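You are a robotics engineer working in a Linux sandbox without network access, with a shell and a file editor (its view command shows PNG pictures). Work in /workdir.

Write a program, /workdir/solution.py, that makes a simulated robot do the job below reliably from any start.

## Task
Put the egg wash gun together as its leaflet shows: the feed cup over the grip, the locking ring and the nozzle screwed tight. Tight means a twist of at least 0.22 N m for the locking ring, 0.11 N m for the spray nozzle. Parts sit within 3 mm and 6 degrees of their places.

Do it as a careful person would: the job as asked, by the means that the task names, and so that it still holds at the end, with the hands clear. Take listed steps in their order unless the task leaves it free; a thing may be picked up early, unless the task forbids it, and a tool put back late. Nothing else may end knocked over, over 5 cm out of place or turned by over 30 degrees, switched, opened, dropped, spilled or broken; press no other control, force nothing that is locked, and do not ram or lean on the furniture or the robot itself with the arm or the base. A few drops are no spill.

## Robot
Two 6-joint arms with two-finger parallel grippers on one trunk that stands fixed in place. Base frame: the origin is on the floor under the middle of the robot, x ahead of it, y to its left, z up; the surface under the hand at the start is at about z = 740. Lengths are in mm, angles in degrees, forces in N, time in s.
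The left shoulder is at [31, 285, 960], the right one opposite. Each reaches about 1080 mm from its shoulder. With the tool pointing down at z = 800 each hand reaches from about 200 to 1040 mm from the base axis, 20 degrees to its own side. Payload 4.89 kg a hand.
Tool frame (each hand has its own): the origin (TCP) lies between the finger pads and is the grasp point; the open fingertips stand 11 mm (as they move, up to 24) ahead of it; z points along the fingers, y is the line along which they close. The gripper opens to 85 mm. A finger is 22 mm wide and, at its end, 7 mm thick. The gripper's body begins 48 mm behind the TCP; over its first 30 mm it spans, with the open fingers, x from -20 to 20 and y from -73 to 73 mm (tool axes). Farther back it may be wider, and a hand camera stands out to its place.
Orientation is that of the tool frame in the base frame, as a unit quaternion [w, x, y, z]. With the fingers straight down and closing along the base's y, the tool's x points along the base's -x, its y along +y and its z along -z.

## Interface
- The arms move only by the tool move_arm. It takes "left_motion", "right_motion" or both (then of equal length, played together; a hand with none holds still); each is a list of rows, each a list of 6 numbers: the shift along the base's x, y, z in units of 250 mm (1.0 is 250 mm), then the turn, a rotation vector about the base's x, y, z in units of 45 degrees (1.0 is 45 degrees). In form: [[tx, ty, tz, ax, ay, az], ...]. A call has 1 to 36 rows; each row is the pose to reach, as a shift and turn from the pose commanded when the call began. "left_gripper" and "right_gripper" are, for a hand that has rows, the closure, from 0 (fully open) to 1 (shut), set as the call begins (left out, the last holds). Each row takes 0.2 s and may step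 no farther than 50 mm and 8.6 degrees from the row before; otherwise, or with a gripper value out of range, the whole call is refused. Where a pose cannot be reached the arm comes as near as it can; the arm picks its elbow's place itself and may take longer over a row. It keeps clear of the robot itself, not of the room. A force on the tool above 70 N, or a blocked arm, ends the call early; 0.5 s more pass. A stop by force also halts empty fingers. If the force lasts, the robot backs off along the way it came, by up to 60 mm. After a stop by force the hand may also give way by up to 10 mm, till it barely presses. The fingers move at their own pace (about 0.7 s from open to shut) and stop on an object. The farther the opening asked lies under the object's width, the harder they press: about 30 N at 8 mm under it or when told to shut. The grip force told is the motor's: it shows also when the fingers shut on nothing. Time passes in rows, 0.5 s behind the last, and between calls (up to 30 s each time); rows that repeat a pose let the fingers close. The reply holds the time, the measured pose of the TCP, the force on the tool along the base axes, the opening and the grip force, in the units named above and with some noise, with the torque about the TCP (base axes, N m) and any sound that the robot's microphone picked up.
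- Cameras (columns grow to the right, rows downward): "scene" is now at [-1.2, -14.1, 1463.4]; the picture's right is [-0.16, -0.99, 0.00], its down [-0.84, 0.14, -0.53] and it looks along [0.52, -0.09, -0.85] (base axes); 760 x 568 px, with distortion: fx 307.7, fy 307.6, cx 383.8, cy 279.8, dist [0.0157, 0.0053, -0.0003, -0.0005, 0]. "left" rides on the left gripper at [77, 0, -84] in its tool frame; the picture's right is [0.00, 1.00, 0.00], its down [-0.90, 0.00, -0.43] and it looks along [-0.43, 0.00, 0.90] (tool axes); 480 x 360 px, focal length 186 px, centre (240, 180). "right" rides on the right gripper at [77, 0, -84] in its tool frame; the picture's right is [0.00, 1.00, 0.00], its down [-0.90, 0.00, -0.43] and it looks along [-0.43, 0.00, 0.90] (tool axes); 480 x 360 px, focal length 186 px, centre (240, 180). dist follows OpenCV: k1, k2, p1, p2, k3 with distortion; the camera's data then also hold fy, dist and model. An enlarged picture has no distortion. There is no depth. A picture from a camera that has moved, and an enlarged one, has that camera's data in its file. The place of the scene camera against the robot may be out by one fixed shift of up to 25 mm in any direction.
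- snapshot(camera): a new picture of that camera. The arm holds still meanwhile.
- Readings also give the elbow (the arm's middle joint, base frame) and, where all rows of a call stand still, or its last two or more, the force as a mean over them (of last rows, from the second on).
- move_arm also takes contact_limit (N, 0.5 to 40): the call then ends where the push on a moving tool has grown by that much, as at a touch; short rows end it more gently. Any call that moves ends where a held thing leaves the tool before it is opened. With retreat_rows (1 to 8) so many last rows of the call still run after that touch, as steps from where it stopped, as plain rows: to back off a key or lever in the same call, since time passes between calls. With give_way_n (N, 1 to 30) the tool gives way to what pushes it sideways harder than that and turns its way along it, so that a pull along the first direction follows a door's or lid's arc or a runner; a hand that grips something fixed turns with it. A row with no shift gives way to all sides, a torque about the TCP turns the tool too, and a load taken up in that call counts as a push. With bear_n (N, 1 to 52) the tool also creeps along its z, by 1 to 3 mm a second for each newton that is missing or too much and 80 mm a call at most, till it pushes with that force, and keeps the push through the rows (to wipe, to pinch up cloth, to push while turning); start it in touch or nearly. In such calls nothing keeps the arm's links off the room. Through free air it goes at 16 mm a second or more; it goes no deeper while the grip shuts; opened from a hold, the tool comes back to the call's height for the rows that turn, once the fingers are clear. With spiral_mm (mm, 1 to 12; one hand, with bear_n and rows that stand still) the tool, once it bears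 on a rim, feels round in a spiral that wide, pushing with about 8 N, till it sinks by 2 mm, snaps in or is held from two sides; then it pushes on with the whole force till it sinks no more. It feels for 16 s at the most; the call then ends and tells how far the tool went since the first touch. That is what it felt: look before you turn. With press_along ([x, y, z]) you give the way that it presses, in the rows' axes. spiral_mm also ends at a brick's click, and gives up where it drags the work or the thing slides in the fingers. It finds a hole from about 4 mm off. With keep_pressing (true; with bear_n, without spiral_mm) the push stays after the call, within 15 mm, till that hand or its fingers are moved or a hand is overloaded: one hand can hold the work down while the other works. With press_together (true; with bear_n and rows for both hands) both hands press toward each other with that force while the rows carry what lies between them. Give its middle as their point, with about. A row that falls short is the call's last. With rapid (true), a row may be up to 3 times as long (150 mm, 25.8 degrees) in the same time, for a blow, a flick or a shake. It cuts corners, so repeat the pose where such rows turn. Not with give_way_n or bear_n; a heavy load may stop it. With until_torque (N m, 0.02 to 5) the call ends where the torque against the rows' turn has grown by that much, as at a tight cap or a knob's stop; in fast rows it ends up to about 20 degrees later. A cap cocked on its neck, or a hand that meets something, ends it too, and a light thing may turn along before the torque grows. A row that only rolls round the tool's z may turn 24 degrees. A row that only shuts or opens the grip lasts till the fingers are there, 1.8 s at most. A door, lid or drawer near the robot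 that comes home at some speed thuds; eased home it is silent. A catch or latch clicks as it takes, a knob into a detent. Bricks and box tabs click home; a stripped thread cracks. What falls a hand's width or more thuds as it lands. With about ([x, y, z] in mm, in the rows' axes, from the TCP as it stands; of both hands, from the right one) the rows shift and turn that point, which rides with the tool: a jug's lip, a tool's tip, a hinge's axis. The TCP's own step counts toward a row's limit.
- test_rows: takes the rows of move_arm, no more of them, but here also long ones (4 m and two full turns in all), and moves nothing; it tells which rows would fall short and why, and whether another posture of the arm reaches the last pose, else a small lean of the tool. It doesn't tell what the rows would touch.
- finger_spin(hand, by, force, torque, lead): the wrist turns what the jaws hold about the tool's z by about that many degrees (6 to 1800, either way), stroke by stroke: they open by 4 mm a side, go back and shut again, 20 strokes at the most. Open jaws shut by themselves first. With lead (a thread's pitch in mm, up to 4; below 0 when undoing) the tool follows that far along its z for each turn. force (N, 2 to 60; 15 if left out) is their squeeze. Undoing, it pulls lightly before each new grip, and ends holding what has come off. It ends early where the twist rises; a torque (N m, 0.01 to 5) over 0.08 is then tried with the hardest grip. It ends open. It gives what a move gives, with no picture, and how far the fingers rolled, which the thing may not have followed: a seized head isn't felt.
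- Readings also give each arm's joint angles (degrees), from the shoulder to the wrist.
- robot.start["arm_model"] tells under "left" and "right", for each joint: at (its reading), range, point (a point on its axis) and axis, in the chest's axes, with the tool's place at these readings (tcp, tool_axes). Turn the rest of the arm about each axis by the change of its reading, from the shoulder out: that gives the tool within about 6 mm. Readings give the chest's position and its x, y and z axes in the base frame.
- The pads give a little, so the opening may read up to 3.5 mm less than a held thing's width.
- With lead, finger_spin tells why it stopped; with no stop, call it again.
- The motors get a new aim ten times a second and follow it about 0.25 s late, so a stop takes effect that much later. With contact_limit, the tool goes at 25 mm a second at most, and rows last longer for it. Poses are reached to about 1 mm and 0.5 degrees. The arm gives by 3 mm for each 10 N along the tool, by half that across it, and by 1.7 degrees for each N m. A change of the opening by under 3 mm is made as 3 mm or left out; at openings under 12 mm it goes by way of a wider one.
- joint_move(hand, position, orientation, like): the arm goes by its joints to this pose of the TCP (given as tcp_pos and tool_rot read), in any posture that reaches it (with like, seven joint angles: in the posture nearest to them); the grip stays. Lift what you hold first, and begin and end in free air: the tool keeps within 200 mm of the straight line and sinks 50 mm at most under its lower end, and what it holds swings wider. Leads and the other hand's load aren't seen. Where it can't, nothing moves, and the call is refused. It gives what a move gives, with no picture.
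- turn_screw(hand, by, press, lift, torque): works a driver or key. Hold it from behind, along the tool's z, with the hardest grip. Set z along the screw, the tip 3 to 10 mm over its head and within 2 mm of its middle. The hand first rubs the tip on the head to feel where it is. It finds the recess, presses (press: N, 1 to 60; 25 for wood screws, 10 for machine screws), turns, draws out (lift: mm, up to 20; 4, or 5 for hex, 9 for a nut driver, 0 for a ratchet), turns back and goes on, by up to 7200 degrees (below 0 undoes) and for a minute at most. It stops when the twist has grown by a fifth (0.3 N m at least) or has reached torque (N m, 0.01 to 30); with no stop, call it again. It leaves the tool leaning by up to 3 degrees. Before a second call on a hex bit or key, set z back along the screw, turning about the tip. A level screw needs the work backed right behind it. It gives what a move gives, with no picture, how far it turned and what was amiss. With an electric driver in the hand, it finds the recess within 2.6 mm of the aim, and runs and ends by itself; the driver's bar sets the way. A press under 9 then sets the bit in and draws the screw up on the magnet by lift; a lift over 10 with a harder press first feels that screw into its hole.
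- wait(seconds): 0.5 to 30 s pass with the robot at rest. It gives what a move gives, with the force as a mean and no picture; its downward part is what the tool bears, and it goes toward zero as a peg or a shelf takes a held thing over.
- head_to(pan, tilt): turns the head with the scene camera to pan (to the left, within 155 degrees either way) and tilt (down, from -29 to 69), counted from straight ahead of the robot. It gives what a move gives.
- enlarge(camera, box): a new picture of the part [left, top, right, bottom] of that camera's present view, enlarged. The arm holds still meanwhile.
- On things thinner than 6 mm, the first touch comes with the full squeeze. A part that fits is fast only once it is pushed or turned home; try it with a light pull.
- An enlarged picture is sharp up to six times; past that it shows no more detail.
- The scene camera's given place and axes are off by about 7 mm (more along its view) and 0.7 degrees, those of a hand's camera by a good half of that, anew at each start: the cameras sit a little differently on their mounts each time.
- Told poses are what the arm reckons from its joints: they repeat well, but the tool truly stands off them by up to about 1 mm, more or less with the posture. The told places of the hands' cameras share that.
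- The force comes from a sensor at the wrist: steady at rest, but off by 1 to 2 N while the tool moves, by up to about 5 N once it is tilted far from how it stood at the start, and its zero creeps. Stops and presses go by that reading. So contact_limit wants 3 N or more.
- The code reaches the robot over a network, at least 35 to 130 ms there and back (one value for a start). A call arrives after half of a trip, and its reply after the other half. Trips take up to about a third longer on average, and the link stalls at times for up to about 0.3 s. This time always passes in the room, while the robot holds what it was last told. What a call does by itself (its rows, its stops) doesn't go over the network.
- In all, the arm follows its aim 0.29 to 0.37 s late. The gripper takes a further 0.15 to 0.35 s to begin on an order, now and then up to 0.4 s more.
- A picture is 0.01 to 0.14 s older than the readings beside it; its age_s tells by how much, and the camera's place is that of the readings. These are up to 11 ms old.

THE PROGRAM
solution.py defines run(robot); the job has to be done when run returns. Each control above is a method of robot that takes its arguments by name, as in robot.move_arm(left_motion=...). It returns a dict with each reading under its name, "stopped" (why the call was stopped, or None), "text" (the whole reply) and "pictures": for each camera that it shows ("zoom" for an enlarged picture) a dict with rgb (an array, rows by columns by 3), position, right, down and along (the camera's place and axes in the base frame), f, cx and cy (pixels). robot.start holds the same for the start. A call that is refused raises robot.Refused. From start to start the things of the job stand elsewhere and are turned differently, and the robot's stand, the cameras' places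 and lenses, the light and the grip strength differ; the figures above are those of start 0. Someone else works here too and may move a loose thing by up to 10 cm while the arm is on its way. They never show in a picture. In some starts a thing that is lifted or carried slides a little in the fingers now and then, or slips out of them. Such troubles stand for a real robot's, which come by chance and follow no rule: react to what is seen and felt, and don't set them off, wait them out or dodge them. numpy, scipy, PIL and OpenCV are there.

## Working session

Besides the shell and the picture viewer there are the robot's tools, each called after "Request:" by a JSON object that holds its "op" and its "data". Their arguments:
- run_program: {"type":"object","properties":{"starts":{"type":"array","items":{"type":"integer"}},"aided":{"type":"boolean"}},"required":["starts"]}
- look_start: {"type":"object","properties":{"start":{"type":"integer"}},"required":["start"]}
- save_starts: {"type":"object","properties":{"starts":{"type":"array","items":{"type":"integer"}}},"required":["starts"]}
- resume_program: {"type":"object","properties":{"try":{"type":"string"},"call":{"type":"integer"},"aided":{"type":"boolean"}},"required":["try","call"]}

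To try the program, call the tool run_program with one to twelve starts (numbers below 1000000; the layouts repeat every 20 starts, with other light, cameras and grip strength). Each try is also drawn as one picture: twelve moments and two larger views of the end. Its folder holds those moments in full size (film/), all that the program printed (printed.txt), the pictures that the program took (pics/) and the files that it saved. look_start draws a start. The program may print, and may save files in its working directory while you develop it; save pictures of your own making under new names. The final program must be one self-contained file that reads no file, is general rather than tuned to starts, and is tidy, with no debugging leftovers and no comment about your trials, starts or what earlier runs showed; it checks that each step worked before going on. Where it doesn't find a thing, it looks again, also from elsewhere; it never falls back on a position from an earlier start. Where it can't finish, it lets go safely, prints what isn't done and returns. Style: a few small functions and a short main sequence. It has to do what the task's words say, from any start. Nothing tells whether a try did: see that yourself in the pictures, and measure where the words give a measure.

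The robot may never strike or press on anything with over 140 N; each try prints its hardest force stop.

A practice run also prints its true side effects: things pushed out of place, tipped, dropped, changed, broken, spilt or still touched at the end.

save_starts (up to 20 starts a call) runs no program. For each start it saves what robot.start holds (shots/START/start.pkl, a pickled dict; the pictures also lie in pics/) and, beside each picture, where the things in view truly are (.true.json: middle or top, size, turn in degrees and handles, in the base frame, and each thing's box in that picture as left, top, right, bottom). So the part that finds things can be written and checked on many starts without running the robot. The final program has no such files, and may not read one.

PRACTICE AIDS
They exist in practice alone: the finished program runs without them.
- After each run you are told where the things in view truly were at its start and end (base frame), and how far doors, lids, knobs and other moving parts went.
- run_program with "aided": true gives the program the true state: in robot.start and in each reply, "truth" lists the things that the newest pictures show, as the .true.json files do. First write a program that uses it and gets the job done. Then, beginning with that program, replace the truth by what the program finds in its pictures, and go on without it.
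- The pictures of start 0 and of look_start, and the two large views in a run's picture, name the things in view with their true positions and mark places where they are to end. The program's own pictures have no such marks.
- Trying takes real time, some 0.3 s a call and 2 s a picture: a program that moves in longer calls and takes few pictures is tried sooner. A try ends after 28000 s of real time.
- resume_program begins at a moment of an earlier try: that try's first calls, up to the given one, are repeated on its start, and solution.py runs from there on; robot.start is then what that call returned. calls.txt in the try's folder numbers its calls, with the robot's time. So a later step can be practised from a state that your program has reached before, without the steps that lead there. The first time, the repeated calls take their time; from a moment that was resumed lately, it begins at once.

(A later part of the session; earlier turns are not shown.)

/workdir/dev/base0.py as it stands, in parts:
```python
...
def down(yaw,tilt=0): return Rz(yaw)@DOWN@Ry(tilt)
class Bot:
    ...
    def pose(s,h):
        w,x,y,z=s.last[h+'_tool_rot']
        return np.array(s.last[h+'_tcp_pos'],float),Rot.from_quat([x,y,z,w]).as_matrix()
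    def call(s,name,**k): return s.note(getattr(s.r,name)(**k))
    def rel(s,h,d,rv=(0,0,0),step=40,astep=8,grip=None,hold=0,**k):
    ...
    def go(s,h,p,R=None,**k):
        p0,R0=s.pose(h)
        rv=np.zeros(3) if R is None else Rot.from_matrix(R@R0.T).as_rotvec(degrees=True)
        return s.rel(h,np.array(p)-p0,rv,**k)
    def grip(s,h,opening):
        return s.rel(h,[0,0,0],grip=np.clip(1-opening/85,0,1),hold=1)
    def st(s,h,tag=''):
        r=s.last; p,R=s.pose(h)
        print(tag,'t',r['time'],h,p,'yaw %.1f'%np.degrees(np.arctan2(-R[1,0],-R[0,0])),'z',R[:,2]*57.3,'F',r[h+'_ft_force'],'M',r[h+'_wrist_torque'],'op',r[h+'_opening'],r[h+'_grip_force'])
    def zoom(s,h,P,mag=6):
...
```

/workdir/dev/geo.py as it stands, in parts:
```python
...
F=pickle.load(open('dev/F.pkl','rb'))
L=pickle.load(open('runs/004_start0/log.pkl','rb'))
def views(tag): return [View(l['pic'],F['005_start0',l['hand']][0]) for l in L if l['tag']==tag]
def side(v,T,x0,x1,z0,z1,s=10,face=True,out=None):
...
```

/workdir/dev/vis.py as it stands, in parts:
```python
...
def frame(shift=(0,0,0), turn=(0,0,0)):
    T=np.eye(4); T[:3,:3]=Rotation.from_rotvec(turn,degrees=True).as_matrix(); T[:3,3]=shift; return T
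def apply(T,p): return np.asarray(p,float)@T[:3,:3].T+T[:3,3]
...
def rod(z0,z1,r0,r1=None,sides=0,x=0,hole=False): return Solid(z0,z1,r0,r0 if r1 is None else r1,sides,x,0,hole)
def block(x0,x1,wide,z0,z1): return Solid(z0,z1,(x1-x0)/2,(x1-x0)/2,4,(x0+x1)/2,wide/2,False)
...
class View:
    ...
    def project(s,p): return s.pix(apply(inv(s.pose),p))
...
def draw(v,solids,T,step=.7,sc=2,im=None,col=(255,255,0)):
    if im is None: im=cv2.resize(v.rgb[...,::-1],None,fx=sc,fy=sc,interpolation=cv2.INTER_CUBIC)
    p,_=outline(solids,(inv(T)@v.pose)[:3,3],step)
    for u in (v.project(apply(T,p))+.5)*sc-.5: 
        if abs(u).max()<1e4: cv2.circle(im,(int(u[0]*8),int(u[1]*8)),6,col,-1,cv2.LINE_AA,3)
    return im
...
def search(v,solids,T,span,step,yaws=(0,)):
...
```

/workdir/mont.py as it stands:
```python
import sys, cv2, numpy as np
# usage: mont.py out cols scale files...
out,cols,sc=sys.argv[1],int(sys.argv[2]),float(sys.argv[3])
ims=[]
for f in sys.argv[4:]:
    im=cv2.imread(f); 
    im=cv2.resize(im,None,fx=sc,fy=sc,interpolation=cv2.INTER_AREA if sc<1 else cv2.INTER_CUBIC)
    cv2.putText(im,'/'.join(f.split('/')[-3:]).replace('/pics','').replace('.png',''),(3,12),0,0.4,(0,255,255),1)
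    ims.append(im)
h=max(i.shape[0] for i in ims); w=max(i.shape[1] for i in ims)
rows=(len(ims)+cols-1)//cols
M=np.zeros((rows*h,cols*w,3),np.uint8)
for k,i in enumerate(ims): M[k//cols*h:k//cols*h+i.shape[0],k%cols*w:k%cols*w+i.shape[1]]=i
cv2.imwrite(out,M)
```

View /tmp/a.png

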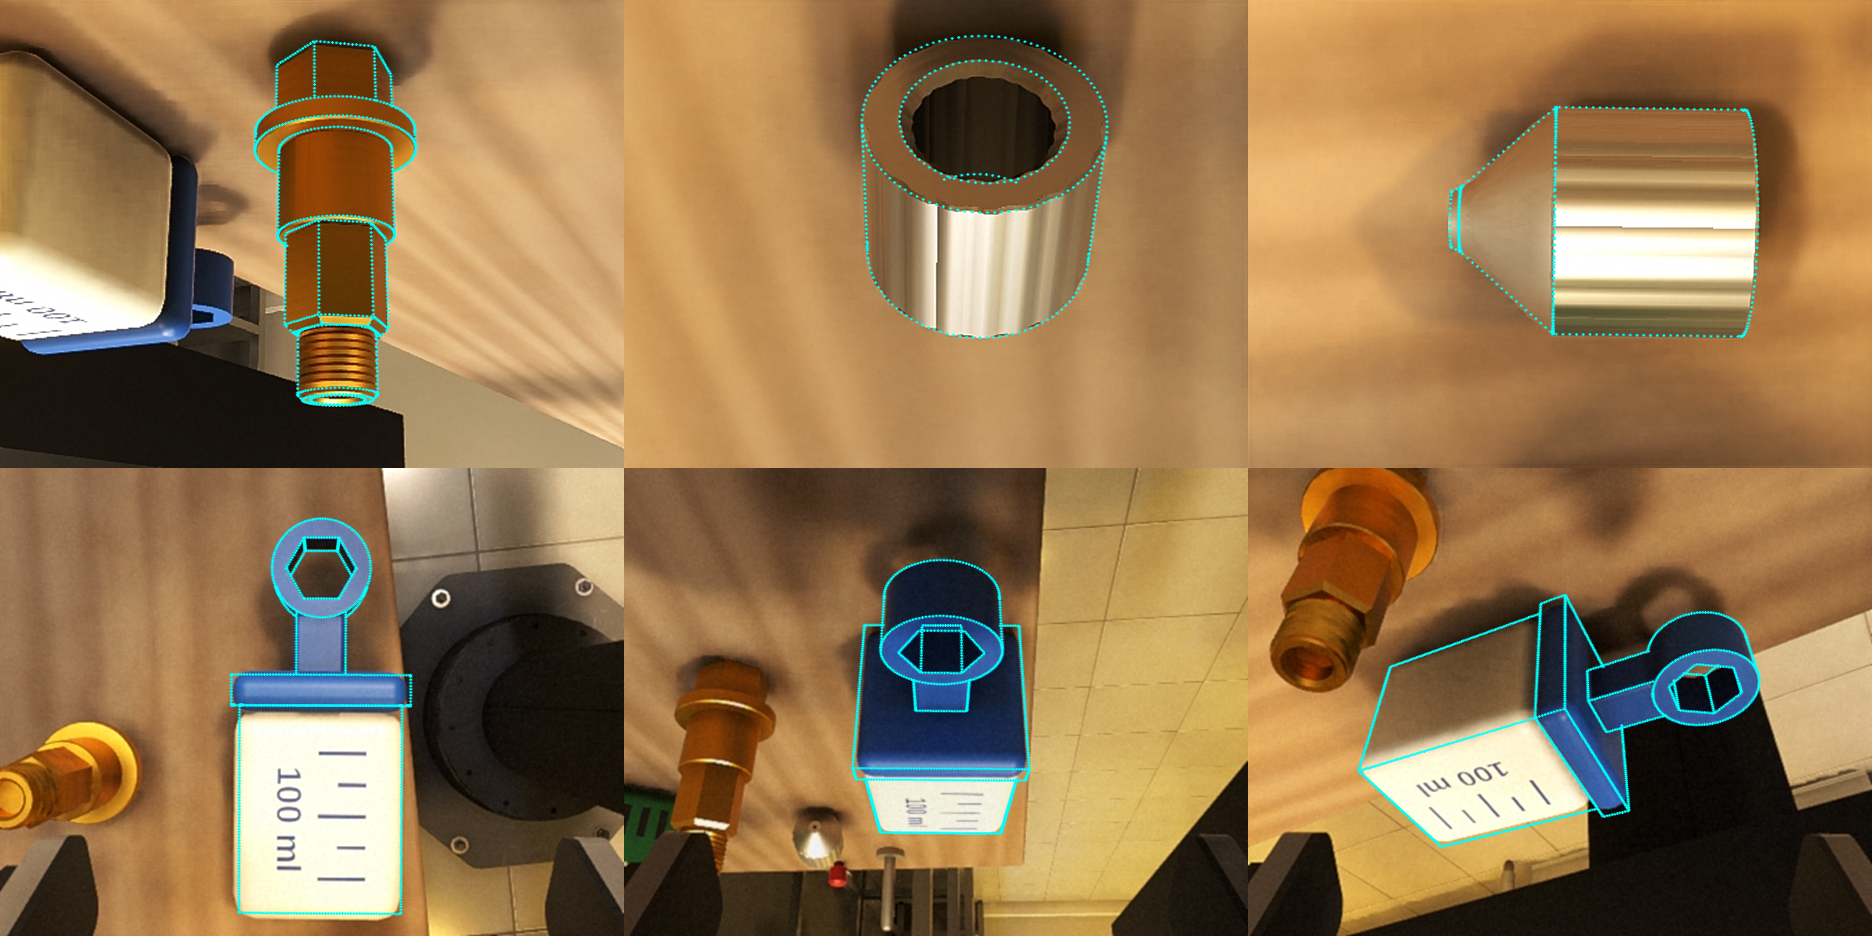

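```bash
cd /workdir; cat > dev/e4.py <<'E'
def run(robot):
    b=Bot(robot)
    # settle behaviour
    for k,(p,yaw) in enumerate((([450,150,950],40),([450.4,150,950],40),([450.4,150.3,949.5],40.4),([400,120,900],-90))):
        b.go('left',p,down(yaw)); b.st('left','a'); b.call('wait',seconds=.5); b.st('left','b'); b.call('wait',seconds=1); b.st('left','c')
    # left hand looks at the right one from the side
    b.go('left',[420,200,1020],down(-90,-60)); b.st('left')
    b.go('right',[420,-180,960],down(0))
    for op in (85,50,28,10):
        b.grip('right',op); b.st('right')
        b.zoom('left',[420,-180,1040],1.6); b.log[-1].update(tag='side%d'%op,other=b.pose('right'))
    b.go('right',[420,-180,960],down(90))
    for op in (10,28,50,85):
        b.grip('right',op); b.st('right')
        b.zoom('left',[420,-180,1040],1.6); b.log[-1].update(tag='front%d'%op,other=b.pose('right'))
    b.zoom('left',[420,-180,1040],1.01); b.log[-1].update(tag='wide',other=b.pose('right'))
    b.go('right',[400,-500,1100],down(0)); 
    b.go('left',[600,330,1000],down(-70,-45)); b.zoom('left',[800,-113,873],1.3);b.log[-1].update(tag='leaf')
    b.go('left',[450,500,1100],down(0))
    r=b.call('snapshot',camera='scene')
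    print(robot.test_rows(left_motion=[[0,0,0,0,0,3.9],[2,0,0,0,0,3.9]]))
    pickle.dump(b.log,open('log.pkl','wb'))
E
cat dev/base0.py dev/e4.py > solution.py
```

```text
(no output)
```

Request:
{"op": "run_program", "data": {"starts": [0], "aided": true}}

```text
start 0: the program ran to its end; ended at 46 s after 38 calls; force stops 0; side effects: none; picture: runs/006_start0/film.png
truly, at the start (base frame, mm): spray gun body middle [525.0, -2.0, 786.0], turned -35.0 degrees; gun piston middle [365.0, 196.0, 766.0], turned -56.0 degrees; piston spring middle [545.0, -281.0, 750.0], turned -166.0 degrees; pump barrel middle [380.0, -41.0, 776.0], turned -70.0 degrees; feed cup middle [302.0, -53.0, 765.0], turned 84.0 degrees; swirl valve middle [409.0, 223.0, 748.0], turned 9.0 degrees; locking ring middle [484.0, -166.0, 751.0], turned -179.0 degrees; spray nozzle middle [392.0, 114.0, 754.0], turned -101.0 degrees; leaflet middle [801.0, -113.0, 873.0], turned -82.0 degrees
truly, at the end (base frame, mm): spray gun body middle [525.0, -2.0, 786.0], turned -35.0 degrees; gun piston middle [365.0, 196.0, 766.0], turned -56.0 degrees; piston spring middle [545.0, -281.0, 750.0], turned -166.0 degrees; pump barrel middle [380.0, -41.0, 776.0], turned -70.0 degrees; feed cup middle [302.0, -53.0, 765.0], turned 84.0 degrees; swirl valve middle [409.0, 223.0, 748.0], turned 9.0 degrees; locking ring middle [484.0, -166.0, 751.0], turned -179.0 degrees; spray nozzle middle [392.0, 114.0, 754.0], turned -101.0 degrees; cube tin middle [615.0, -610.0, 767.0], turned -90.0 degrees; cube tin middle [615.0, -702.0, 767.0], turned -90.0 degrees
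 [-0.02, 0.06, 0.01] op 10.4 0.0
 t 32.6 right [ 420.4 -179.5  959.8] yaw 90.0 z [ -0.16   0.   -57.3 ] F [0.0, 0.1, 0.0] M [-0.01, -0.01, 0.01] op 10.4 0.0
 t 34.4 right [ 420.4 -179.5  959.8] yaw 90.0 z [ -0.16   0.   -57.3 ] F [0.2, 0.0, -0.1] M [0.01, 0.03, 0.01] op 28.3 0.0
 t 36.2 right [ 420.4 -179.5  959.8] yaw 90.0 z [ -0.16   0.   -57.3 ] F [0.1, -0.1, -0.3] M [0.01, 0.0, 0.01] op 50.4 0.2
 t 38.0 right [ 420.4 -179.5  959.8] yaw 90.0 z [ -0.16   0.   -57.3 ] F [-0.1, -0.1, 0.1] M [0.02, -0.03, 0.01] op 85.1 0.1
{'stopped': None, 'text': 'left hand would fall short: row 2 (row 2: joint 3 at its end (1 is at the shoulder); short by 60.0 mm and 0.0 degrees; no clear posture reaches the last pose from here; it does with the tool turned by [-2.0, -30.0, 0.0] degrees about the base axes)', 'left hand would fall short': 'row 2 (row 2: joint 3 at its end (1 is at the shoulder); short by 60.0 mm and 0.0 degrees; no clear posture reaches the last pose from here; it does with the tool turned by [-2.0, -30.0, 0.0] degrees about the base axes)', 'truth': [{'name': 'spray gun body', 'centre': [525.0, -2.0, 786.0], 'size': [196.0, 68.0, 92.0], 'yaw': -35.0, 'tilt': 0, 'foot_top_z': [740.0, 832.0]}, {'name': 'gun piston', 'centre': [365.0, 196.0, 766.0], 'size': [20.0, 20.0, 53.0], 'yaw': -56.0, 'tilt': 0, 'foot_top_z': [740.0, 793.0]}, {'name': 'piston spring', 'centre': [545.0, -281.0, 750.0], 'size': [15.0, 14.0, 20.0], 'yaw': -166.0, 'tilt': 0, 'foot_top_z': [740.0, 760.0]}, {'name': 'pump barrel', 'centre': [380.0, -41.0, 776.0], 'size': [34.0, 34.0, 72.0], 'yaw': -70.0, 'tilt': 0, 'foot_top_z': [740.0, 812.0]}, {'name': 'feed cup', 'centre': [302.0, -53.0, 765.0], 'size': [119.0, 50.0, 50.0], 'yaw': 84.0, 'tilt': 0, 'foot_top_z': [740.0, 790.0]}, {'name': 'swirl valve',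 'centre': [409.0, 223.0, 748.0], 'size': [13.0, 13.0, 17.0], 'yaw': 9.0, 'tilt': 0, 'foot_top_z': [740.0, 757.0]}, {'name': 'locking ring', 'centre': [484.0, -166.0, 751.0], 'size': [50.0, 50.0, 22.0], 'yaw': -179.0, 'tilt': 0, 'foot_top_z': [740.0, 761.0]}, {'name': 'spray nozzle', 'centre': [392.0, 114.0, 754.0], 'size': [28.0, 28.0, 36.0], 'yaw': -101.0, 'tilt': 90, 'foot_top_z': [740.0, 768.0]}, {'name': 'cube tin', 'centre': [615.0, -610.0, 767.0], 'size': [59.0, 59.0, 54.0], 'yaw': -90.0, 'tilt': 0, 'foot_top_z': [740.0, 794.0]}, {'name': 'cube tin', 'centre': [615.0, -702.0, 767.0], 'size': [59.0, 59.0, 54.0], 'yaw': -90.0, 'tilt': 0, 'foot_top_z': [740.0, 794.0]}], 'pictures': {}}
```

```bash
cd /workdir; cat runs/006*/printed.txt | cut -c1-1200; cat > /tmp/t.py <<'E'
import sys; sys.path.insert(0,'dev')
from geo import *
L=pickle.load(open('runs/006_start0/log.pkl','rb')); ims=[]
for l in L:
    if l['tag'] in ('side28','front10','front28','front50','front85'):
        v=View(l['pic'],F['005_start0','left'][0]); T=frame(l['other'][0],(0,0,0))
        s=3.2; X,Z=np.meshgrid(np.arange(-110,90,1/s) if 'side' in l['tag'] else np.arange(-80,80,1/s),np.arange(190,-35,-1/s))
        uv=v.project(apply(T,np.stack([X,0*X,Z],-1))).astype(np.float32)
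        im=cv2.remap((np.sqrt(v.rgb[...,::-1]/255)*255).astype(np.uint8),uv[...,0],uv[...,1],cv2.INTER_CUBIC)
        for x in range(-100,90,20): u=int((x-X.min())*s); cv2.line(im,(u,0),(u,999),(120,120,0)); cv2.putText(im,str(x),(u,12),0,.35,(255,255,0))
        for z in range(-20,190,20): u=int((190-z)*s); cv2.line(im,(0,u),(999,u),(120,120,0)); cv2.putText(im,str(z),(0,u),0,.35,(255,255,0))
        ims.append(im)
cv2.imwrite('/tmp/a.png',np.hstack([ims[0],ims[2],ims[4]]))
E
python3 /tmp/t.py; python3 mont.py /tmp/b.png 3 1 $(ls runs/006_start0/pics/*.png | tail -3)
```

```text
a t 1.7 left [450.  149.6 950.1] yaw 40.0 z [  0.36   0.01 -57.3 ] F [-0.1, 0.1, 0.3] M [0.02, 0.0, 0.01] op 85.1 0.1
b t 2.8 left [449.9 149.7 950. ] yaw 39.9 z [  0.25  -0.03 -57.3 ] F [0.1, 0.3, 0.5] M [-0.01, 0.02, 0.0] op 85.1 0.0
c t 4.3 left [449.9 149.7 950. ] yaw 39.9 z [  0.25  -0.03 -57.3 ] F [0.1, 0.0, 0.0] M [0.03, 0.0, 0.0] op 85.1 0.1
a t 5.3 left [451.1 150.5 950.2] yaw 40.0 z [ -0.25   0.03 -57.3 ] F [0.1, 0.2, 0.2] M [-0.01, 0.03, 0.01] op 85.1 0.0
b t 6.3 left [450.9 150.4 950.2] yaw 39.9 z [ -0.15   0.07 -57.3 ] F [0.0, 0.1, 0.1] M [-0.01, 0.02, 0.0] op 85.1 0.1
c t 7.8 left [450.9 150.4 950.2] yaw 39.9 z [ -0.15   0.07 -57.3 ] F [0.2, 0.2, 0.3] M [-0.02, 0.04, 0.01] op 85.1 0.1
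a t 8.8 left [450.7 150.3 949.1] yaw 40.4 z [ -0.15   0.07 -57.3 ] F [-0.1, 0.3, 0.4] M [-0.04, -0.02, 0.01] op 85.1 0.1
b t 9.8 left [450.7 150.4 949. ] yaw 40.4 z [ -0.15   0.07 -57.3 ] F [-0.4, 0.0, 0.4] M [0.0, -0.06, 0.01] op 85.1 0.1
c t 11.4 left [450.7 150.4 949. ] yaw 40.4 z [ -0.15   0.07 -57.3 ] F [-0.3, -0.2, 0.1] M [0.03, -0.04, 0.01] op 85.1 0.1
a t 15.5 left [399.7 119.8 900.3] yaw -89.6 z [ -0.16   0.16 -57.3 ] F [0.1, -0.2, 0.1] M [0.04, 0.02, 0.02] op 85.1 0.1
b t 16.6 left [399.6 119.8 900.3] yaw -89.6 z [ -0.16   0.16 -57.3 ] F [-0.1, -0.2, -0.1] M [0.04, 0.0, 0.01] op 85.1 0.0
c t 18.1 left [399.6 119.8 900.3] yaw -89.6 z [ -0.16   0.16 -57.3 ] F [-0.4, 0.1, 0.0] M [-0.01, -0.04, 0.02] op 85.1 0.2
 t 20.4 left [ 419.5  200.4 1020.2] yaw -90.2 z [  0.14 -49.56 -28.76] F [0.9, 1.0, 1.9] M [0.22, 0.07, -0.05] op 85.1 0.0
 t 23.3 right [ 419.7 -180.4  960.3] yaw -0.0 z [  0.    0.  -57.3] F [0.4, -0.2, -0.8] M [0.03, 0.05, 0.02] op 85.1 0.1
 t 25.1 right [ 419.7 -180.4  960.3] yaw -0.0 z [  0.    0.  -57.3] F [0.5, 0.0, -0.5] M [0.01, 0.06, 0.02] op 50.4 0.1
 t 26.7 right [ 419.7 -180.4  960.3] yaw -0.0 z [  0.    0.  -57.3] F [0.5, 0.0, -0.5] M [0.01, 0.06, 0.02] op 28.3 0.0
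 t 28.3 right [ 419.7 -180.4  960.3] yaw -0.0 z [  0.    0.  -57.3] F [0.5, 0.2, -0.6] M [-0.02, 0.06, 0.01] op 10.4 0.0
 t 32.6 right [ 420.4 -179.5  959.8] yaw 90.0 z [ -0.16   0.   -57.3 ] F [0.0, 0.1, 0.0] M [-0.01, -0.01, 0.01] op 10.4 0.0
 t 34.4 right [ 420.4 -179.5  959.8] yaw 90.0 z [ -0.16   0.   -57.3 ] F [0.2, 0.0, -0.1] M [0.01, 0.03, 0.01] op 28.3 0.0
 t 36.2 right [ 420.4 -179.5  959.8] yaw 90.0 z [ -0.16   0.   -57.3 ] F [0.1, -0.1, -0.3] M [0.01, 0.0, 0.01] op 50.4 0.2
 t 38.0 right [ 420.4 -179.5  959.8] yaw 90.0 z [ -0.16   0.   -57.3 ] F [-0.1, -0.1, 0.1] M [0.02, -0.03, 0.01] op 85.1 0.1
{'stopped': None, 'text': 'left hand would fall short: row 2 (row 2: joint 3 at its end (1 is at the shoulder); short by 60.0 mm and 0.0 degrees; no clear posture reaches the last pose from here; it does with the tool turned by [-2.0, -30.0, 0.0] degrees about the base axes)', 'left hand would fall short': 'row 2 (row 2: joint 3 at its end (1 is at the shoulder); short by 60.0 mm and 0.0 degrees; no clear posture reaches the last pose from here; it does with the tool turned by [-2.0, -30.0, 0.0] degrees about the base axes)', 'truth': [{'name': 'spray gun body', 'centre': [525.0, -2.0, 786.0], 'size': [196.0, 68.0, 92.0], 'yaw': -35.0, 'tilt': 0, 'foot_top_z': [740.0, 832.0]}, {'name': 'gun piston', 'centre': [365.0, 196.0, 766.0], 'size': [20.0, 20.0, 53.0], 'yaw': -56.0, 'tilt': 0, 'foot_top_z': [740.0, 793.0]}, {'name': 'piston spring', 'centre': [545.0, -281.0, 750.0], 'size': [15.0, 14.0, 20.0], 'yaw': -166.0, 'tilt': 0, 'foot_top_z': [740.0, 760.0]}, {'name': 'pump barrel', 'centre': [380.0, -41.0, 776.0], 'size': [34.0, 34.0, 72.0], 'yaw': -70.0, 'tilt': 0, 'foot_top_z': [740.0, 812.0]}, {'name': 'feed cup', 'centre': [302.0, -53.0, 765.0], 'size': [119.0, 50.0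, 50.0], 'yaw'
```

View /tmp/a.png

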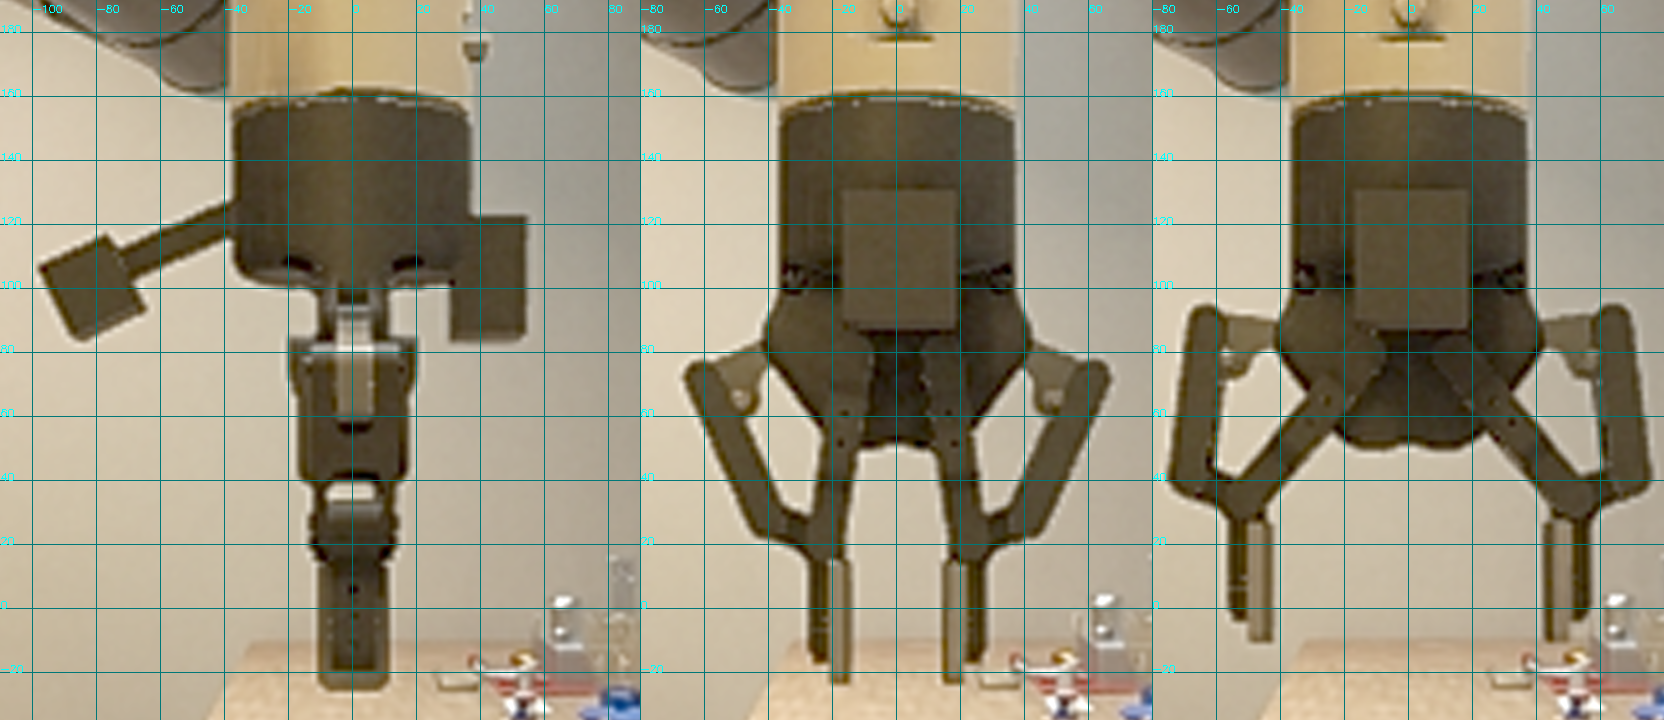

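View /tmp/b.png

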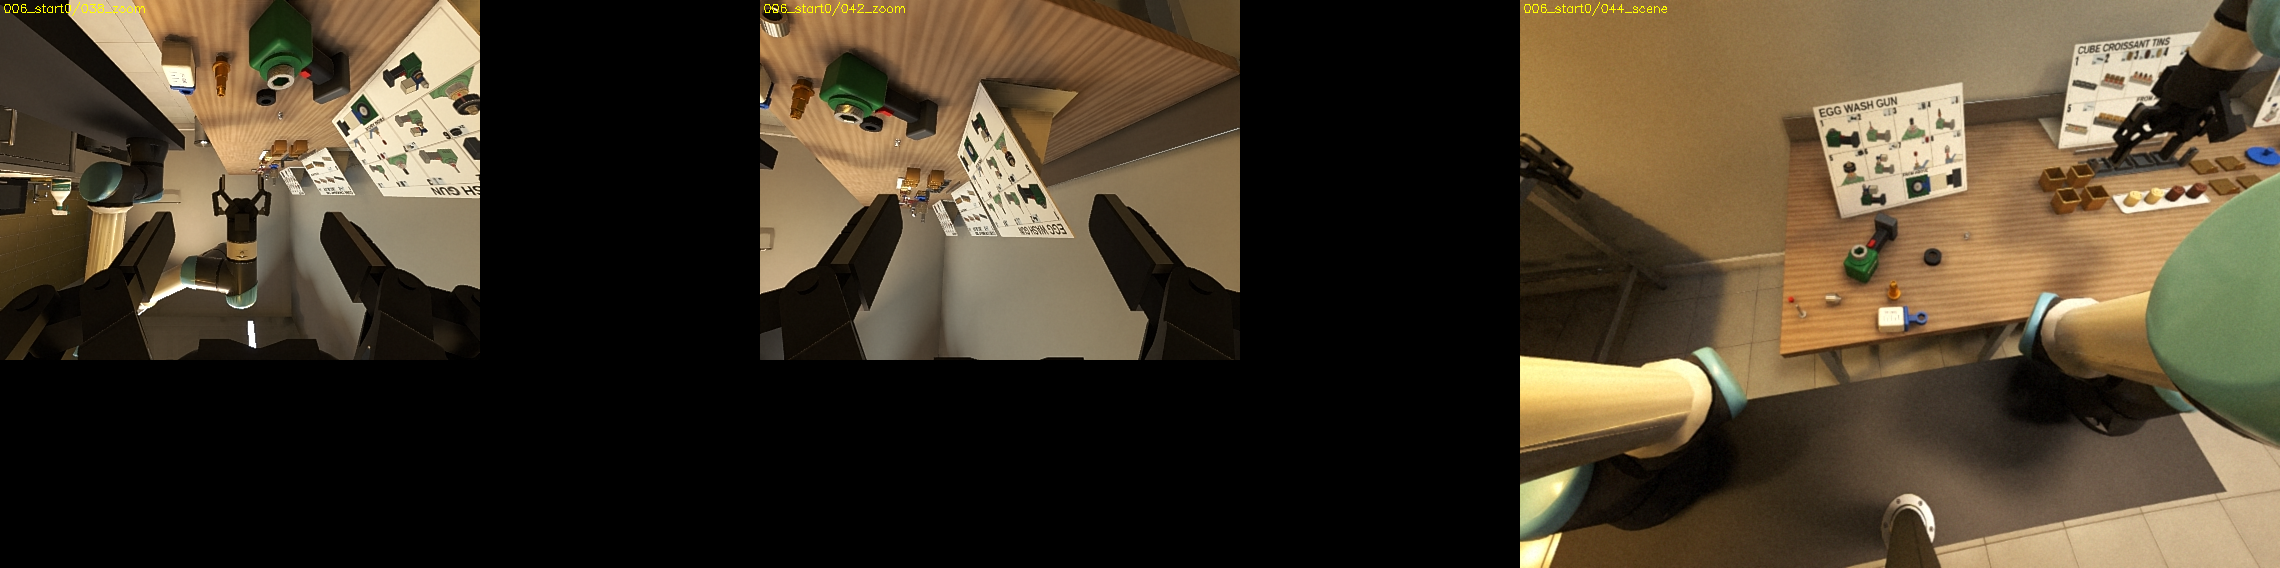

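```bash
cd /workdir; cat > dev/e5.py <<'E'
def run(robot):
    b=Bot(robot); rng=np.random.default_rng(0)
    b.go('right',[400,-500,1100],down(0))
    for k in range(8):
        p=np.array([500,100,900])+rng.uniform(-80,80,3); R=down(rng.uniform(-120,120))
        b.go('left',p,R,hold=2); out=[]
        for i in range(5):
            p0,R0=b.pose('left'); e=p-p0; rv=Rot.from_matrix(R@R0.T).as_rotvec(degrees=True); out.append('%s %s'%(e,rv))
            if k<4: b.rel('left',e,rv,hold=2)
            else: b.rel('left',e*.7,(0,0,0),hold=2)
        print(k,*out,sep='\n  ')
        for i in range(3):
            p0,R0=b.pose('left'); b.rel('left',(0,0,-4),hold=1); p1,R1=b.pose('left'); print('   down',p1-p0,Rot.from_matrix(R1@R0.T).as_rotvec(degrees=True))
E
cat dev/base0.py dev/e5.py > solution.py
cat > /tmp/t.py <<'E'
import sys; sys.path.insert(0,'dev')
from geo import *
L=pickle.load(open('runs/005_start0/log.pkl','rb'))
V=[View(l['pic'],F['005_start0',l['hand']][0]) for l in L if l['tag']=='body']+[View(l['pic'],F['005_start0',l['hand']][0]) for l in L if l['tag']=='mouth'][9:10]
T=frame((476.7,32.6,740.8),(0,0,-35.2))
S=[block(-36,36,66,0,72),rod(72,78,31),rod(78,80,31,28.5),rod(80,91,20),rod(91,92,20,19.4),rod(89.5,92,11.4,12.96,sides=6,hole=True),rod(74,89.5,11.4,sides=6,hole=True),block(36,124,32,14,54),block(124,157,58,0,72),block(40,66,14,54,64)]
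L=pickle.load(open('runs/004_start0/log.pkl','rb'))
V2=[View(l['pic'],F['005_start0',l['hand']][0]) for l in L if l['tag']=='body']
s,T2=search(V2[0],S[3:7],frame((485,92.6,741),(0,0,-40)),4,.3,yaws=(-1,0,1)); print(T2[:3,3])
ims=[draw(v,S,T,.8,1.6) for v in V]+[draw(V2[1],S,T2,.8,1.6)]
cv2.imwrite('/tmp/a.png',np.vstack([np.hstack(ims[:2]),np.hstack(ims[2:])]))
E
python3 /tmp/t.py
```

```text
[485.2  92.5 741. ]
```

Request:
{"op": "run_program", "data": {"starts": [0], "aided": true}}

```text
start 0: the program ran to its end; ended at 114 s after 73 calls; force stops 0; side effects: none; picture: runs/007_start0/film.png
truly, at the start (base frame, mm): spray gun body middle [525.0, -2.0, 786.0], turned -35.0 degrees; gun piston middle [365.0, 196.0, 766.0], turned -56.0 degrees; piston spring middle [545.0, -281.0, 750.0], turned -166.0 degrees; pump barrel middle [380.0, -41.0, 776.0], turned -70.0 degrees; feed cup middle [302.0, -53.0, 765.0], turned 84.0 degrees; swirl valve middle [409.0, 223.0, 748.0], turned 9.0 degrees; locking ring middle [484.0, -166.0, 751.0], turned -179.0 degrees; spray nozzle middle [392.0, 114.0, 754.0], turned -101.0 degrees; leaflet middle [801.0, -113.0, 873.0], turned -82.0 degrees
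truly, at the end (base frame, mm): spray gun body middle [525.0, -2.0, 786.0], turned -35.0 degrees; gun piston middle [365.0, 196.0, 766.0], turned -56.0 degrees; piston spring middle [545.0, -281.0, 750.0], turned -166.0 degrees; pump barrel middle [380.0, -41.0, 776.0], turned -70.0 degrees; feed cup middle [302.0, -53.0, 765.0], turned 84.0 degrees; swirl valve middle [409.0, 223.0, 748.0], turned 9.0 degrees; locking ring middle [484.0, -166.0, 751.0], turned -179.0 degrees; spray nozzle middle [392.0, 114.0, 754.0], turned -101.0 degrees; leaflet middle [801.0, -113.0, 873.0], turned -82.0 degrees; cube tin middle [615.0, -610.0, 767.0], turned -90.0 degrees; cube tin middle [615.0, -702.0, 767.0], turned -90.0 degrees
[-0.1  -0.06 -0.04]
  [-0.99  0.07  0.66] [ 0.38 -0.17 -0.04]
  [ 0.11 -0.13 -0.44] [-0.05  0.51 -0.04]
  [ 0.11 -0.13 -0.44] [-0.1  -0.06 -0.04]
   down [ 0.  -0.2 -4.3] [0. 0. 0.]
   down [-0.3  0.1 -3.7] [0. 0. 0.]
   down [ 0.6 -0.2 -1.7] [0.17 0.38 0.  ]
1
  [ 0.22 -0.66  2.86] [-0.41  0.04  0.31]
  [ 0.62  0.64 -0.44] [ 0.26  0.   -0.2 ]
  [-0.88 -0.46 -0.24] [-0.1  -0.05  0.15]
  [ 0.62  0.54 -0.34] [-0.1  -0.05  0.15]
  [ 0.22 -0.66  0.56] [-0.1  -0.05  0.15]
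   down [ 0.2 -0.3 -3.9] [0. 0. 0.]
   down [-0.1  0.1 -4.3] [0. 0. 0.]
   down [ 0.1  0.1 -4.1] [0. 0. 0.]
2
  [ 0.18 -0.29  0.04] [0.26 0.02 0.09]
  [ 0.18 -0.19  0.14] [-0.31  0.08  0.09]
  [ 0.18 -0.29  0.04] [ 0.26  0.02 -0.01]
  [-0.62  1.01  0.04] [ 0.26  0.02 -0.01]
  [ 0.18  0.01 -0.06] [-0.31  0.08  0.09]
   down [ 0.2  0.3 -3.7] [0. 0. 0.]
   down [ 0.   0.  -4.2] [0. 0. 0.]
   down [-0.1 -0.2 -4. ] [-0.47  0.12  0.1 ]
3
  [ 0.28 -0.33  0.24] [-0.22 -0.27 -0.34]
  [-0.52 -0.33  0.04] [-0.02  0.16  0.14]
  [0.28 0.17 0.14] [ 0.18 -0.14  0.14]
  [0.28 0.07 0.14] [ 0.18 -0.14  0.14]
  [-0.72 -0.23 -0.76] [-0.32 -0.03 -0.34]
   down [ 0.2 -0.1 -4. ] [0. 0. 0.]
   down [ 0.  -0.3 -4.1] [0. 0. 0.]
   down [ 0.1 -0.1 -4.3] [0. 0. 0.]
4
  [ 0.51  0.23 -0.55] [ 0.11 -0.02  0.09]
  [-0.49  0.43 -0.35] [ 0.11 -0.02  0.2 ]
  [ 0.41 -0.47  0.25] [ 0.11 -0.02  0.2 ]
  [-0.89 -0.07  0.35] [ 0.11 -0.02  0.2 ]
  [ 0.31 -0.37 -0.75] [ 0.11 -0.02  0.2 ]
   down [ 0.2 -0.1 -4.1] [0. 0. 0.]
   down [-0.2  0.2 -4.3] [0. 0. 0.]
   down [-0.2  0.1 -3. ] [0. 0. 0.]
5
  [-0.67 -0.41  0.3 ] [-0.14  0.07 -0.2 ]
  [-0.17  0.29  0.5 ] [-0.14  0.07 -0.2 ]
  [-0.17  0.29  0.4 ] [-0.14  0.07 -0.2 ]
  [ 0.03  0.19 -0.6 ] [-0.14  0.07 -0.2 ]
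  [ 0.03  0.19 -0.5 ] [-0.14  0.07 -0.2 ]
   down [ 0.1  0.1 -4.1] [0. 0. 0.]
   down [ 0.1 -0.1 -4.3] [0. 0. 0.]
   down [-0.1 -0.2 -3.4] [0. 0. 0.]
6
  [ 0.46 -0.41 -0.25] [ 0.34  0.33 -0.08]
  [ 0.46 -0.31 -0.25] [ 0.34  0.33 -0.02]
  [-0.44  1.09 -0.05] [ 0.34  0.33 -0.02]
  [-0.04 -0.21  0.35] [ 0.34  0.33 -0.02]
  [-0.04 -0.21  0.35] [ 0.34  0.33 -0.02]
   down [ 0.2 -0.1 -3.7] [0. 0. 0.]
   down [-0.3  0.1 -3.9] [0. 0. 0.]
   down [ 0.2  0.  -4.2] [0. 0. 0.]
7
  [-0.01  0.57 -0.35] [ 0.14  0.09 -0.06]
  [-0.11 -0.53 -0.35] [ 0.14  0.09 -0.06]
  [-0.01  0.37  0.45] [ 0.14  0.09 -0.06]
  [-0.01  0.37  0.45] [ 0.14  0.09 -0.06]
  [ 0.09 -0.23 -0.65] [ 0.14  0.09 -0.06]
   down [ 0.3  0.1 -4.9] [0. 0. 0.]
   down [ 0.   0.1 -4.2] [0. 0. 0.]
   down [ 0.  -0.1 -3.9] [0. 0. 0.]
```

```bash
cd /workdir; cat runs/007*/printed.txt
```

```text
0
  [ 0.31  0.07 -0.24] [-0.1  -0.06 -0.04]
  [ 0.31  0.07 -0.34] [-0.1  -0.06 -0.04]
  [-0.99  0.07  0.66] [ 0.38 -0.17 -0.04]
  [ 0.11 -0.13 -0.44] [-0.05  0.51 -0.04]
  [ 0.11 -0.13 -0.44] [-0.1  -0.06 -0.04]
   down [ 0.  -0.2 -4.3] [0. 0. 0.]
   down [-0.3  0.1 -3.7] [0. 0. 0.]
   down [ 0.6 -0.2 -1.7] [0.17 0.38 0.  ]
1
  [ 0.22 -0.66  2.86] [-0.41  0.04  0.31]
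  [ 0.62  0.64 -0.44] [ 0.26  0.   -0.2 ]
  [-0.88 -0.46 -0.24] [-0.1  -0.05  0.15]
  [ 0.62  0.54 -0.34] [-0.1  -0.05  0.15]
  [ 0.22 -0.66  0.56] [-0.1  -0.05  0.15]
   down [ 0.2 -0.3 -3.9] [0. 0. 0.]
   down [-0.1  0.1 -4.3] [0. 0. 0.]
   down [ 0.1  0.1 -4.1] [0. 0. 0.]
2
  [ 0.18 -0.29  0.04] [0.26 0.02 0.09]
  [ 0.18 -0.19  0.14] [-0.31  0.08  0.09]
  [ 0.18 -0.29  0.04] [ 0.26  0.02 -0.01]
  [-0.62  1.01  0.04] [ 0.26  0.02 -0.01]
  [ 0.18  0.01 -0.06] [-0.31  0.08  0.09]
   down [ 0.2  0.3 -3.7] [0. 0. 0.]
   down [ 0.   0.  -4.2] [0. 0. 0.]
   down [-0.1 -0.2 -4. ] [-0.47  0.12  0.1 ]
3
  [ 0.28 -0.33  0.24] [-0.22 -0.27 -0.34]
  [-0.52 -0.33  0.04] [-0.02  0.16  0.14]
  [0.28 0.17 0.14] [ 0.18 -0.14  0.14]
  [0.28 0.07 0.14] [ 0.18 -0.14  0.14]
  [-0.72 -0.23 -0.76] [-0.32 -0.03 -0.34]
   down [ 0.2 -0.1 -4. ] [0. 0. 0.]
   down [ 0.  -0.3 -4.1] [0. 0. 0.]
   down [ 0.1 -0.1 -4.3] [0. 0. 0.]
4
  [ 0.51  0.23 -0.55] [ 0.11 -0.02  0.09]
  [-0.49  0.43 -0.35] [ 0.11 -0.02  0.2 ]
  [ 0.41 -0.47  0.25] [ 0.11 -0.02  0.2 ]
  [-0.89 -0.07  0.35] [ 0.11 -0.02  0.2 ]
  [ 0.31 -0.37 -0.75] [ 0.11 -0.02  0.2 ]
   down [ 0.2 -0.1 -4.1] [0. 0. 0.]
   down [-0.2  0.2 -4.3] [0. 0. 0.]
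   down [-0.2  0.1 -3. ] [0. 0. 0.]
5
  [-0.67 -0.41  0.3 ] [-0.14  0.07 -0.2 ]
  [-0.17  0.29  0.5 ] [-0.14  0.07 -0.2 ]
  [-0.17  0.29  0.4 ] [-0.14  0.07 -0.2 ]
  [ 0.03  0.19 -0.6 ] [-0.14  0.07 -0.2 ]
  [ 0.03  0.19 -0.5 ] [-0.14  0.07 -0.2 ]
   down [ 0.1  0.1 -4.1] [0. 0. 0.]
   down [ 0.1 -0.1 -4.3] [0. 0. 0.]
   down [-0.1 -0.2 -3.4] [0. 0. 0.]
6
  [ 0.46 -0.41 -0.25] [ 0.34  0.33 -0.08]
  [ 0.46 -0.31 -0.25] [ 0.34  0.33 -0.02]
  [-0.44  1.09 -0.05] [ 0.34  0.33 -0.02]
  [-0.04 -0.21  0.35] [ 0.34  0.33 -0.02]
  [-0.04 -0.21  0.35] [ 0.34  0.33 -0.02]
   down [ 0.2 -0.1 -3.7] [0. 0. 0.]
   down [-0.3  0.1 -3.9] [0. 0. 0.]
   down [ 0.2  0.  -4.2] [0. 0. 0.]
7
  [-0.01  0.57 -0.35] [ 0.14  0.09 -0.06]
  [-0.11 -0.53 -0.35] [ 0.14  0.09 -0.06]
  [-0.01  0.37  0.45] [ 0.14  0.09 -0.06]
  [-0.01  0.37  0.45] [ 0.14  0.09 -0.06]
  [ 0.09 -0.23 -0.65] [ 0.14  0.09 -0.06]
   down [ 0.3  0.1 -4.9] [0. 0. 0.]
   down [ 0.   0.1 -4.2] [0. 0. 0.]
   down [ 0.  -0.1 -3.9] [0. 0. 0.]
```

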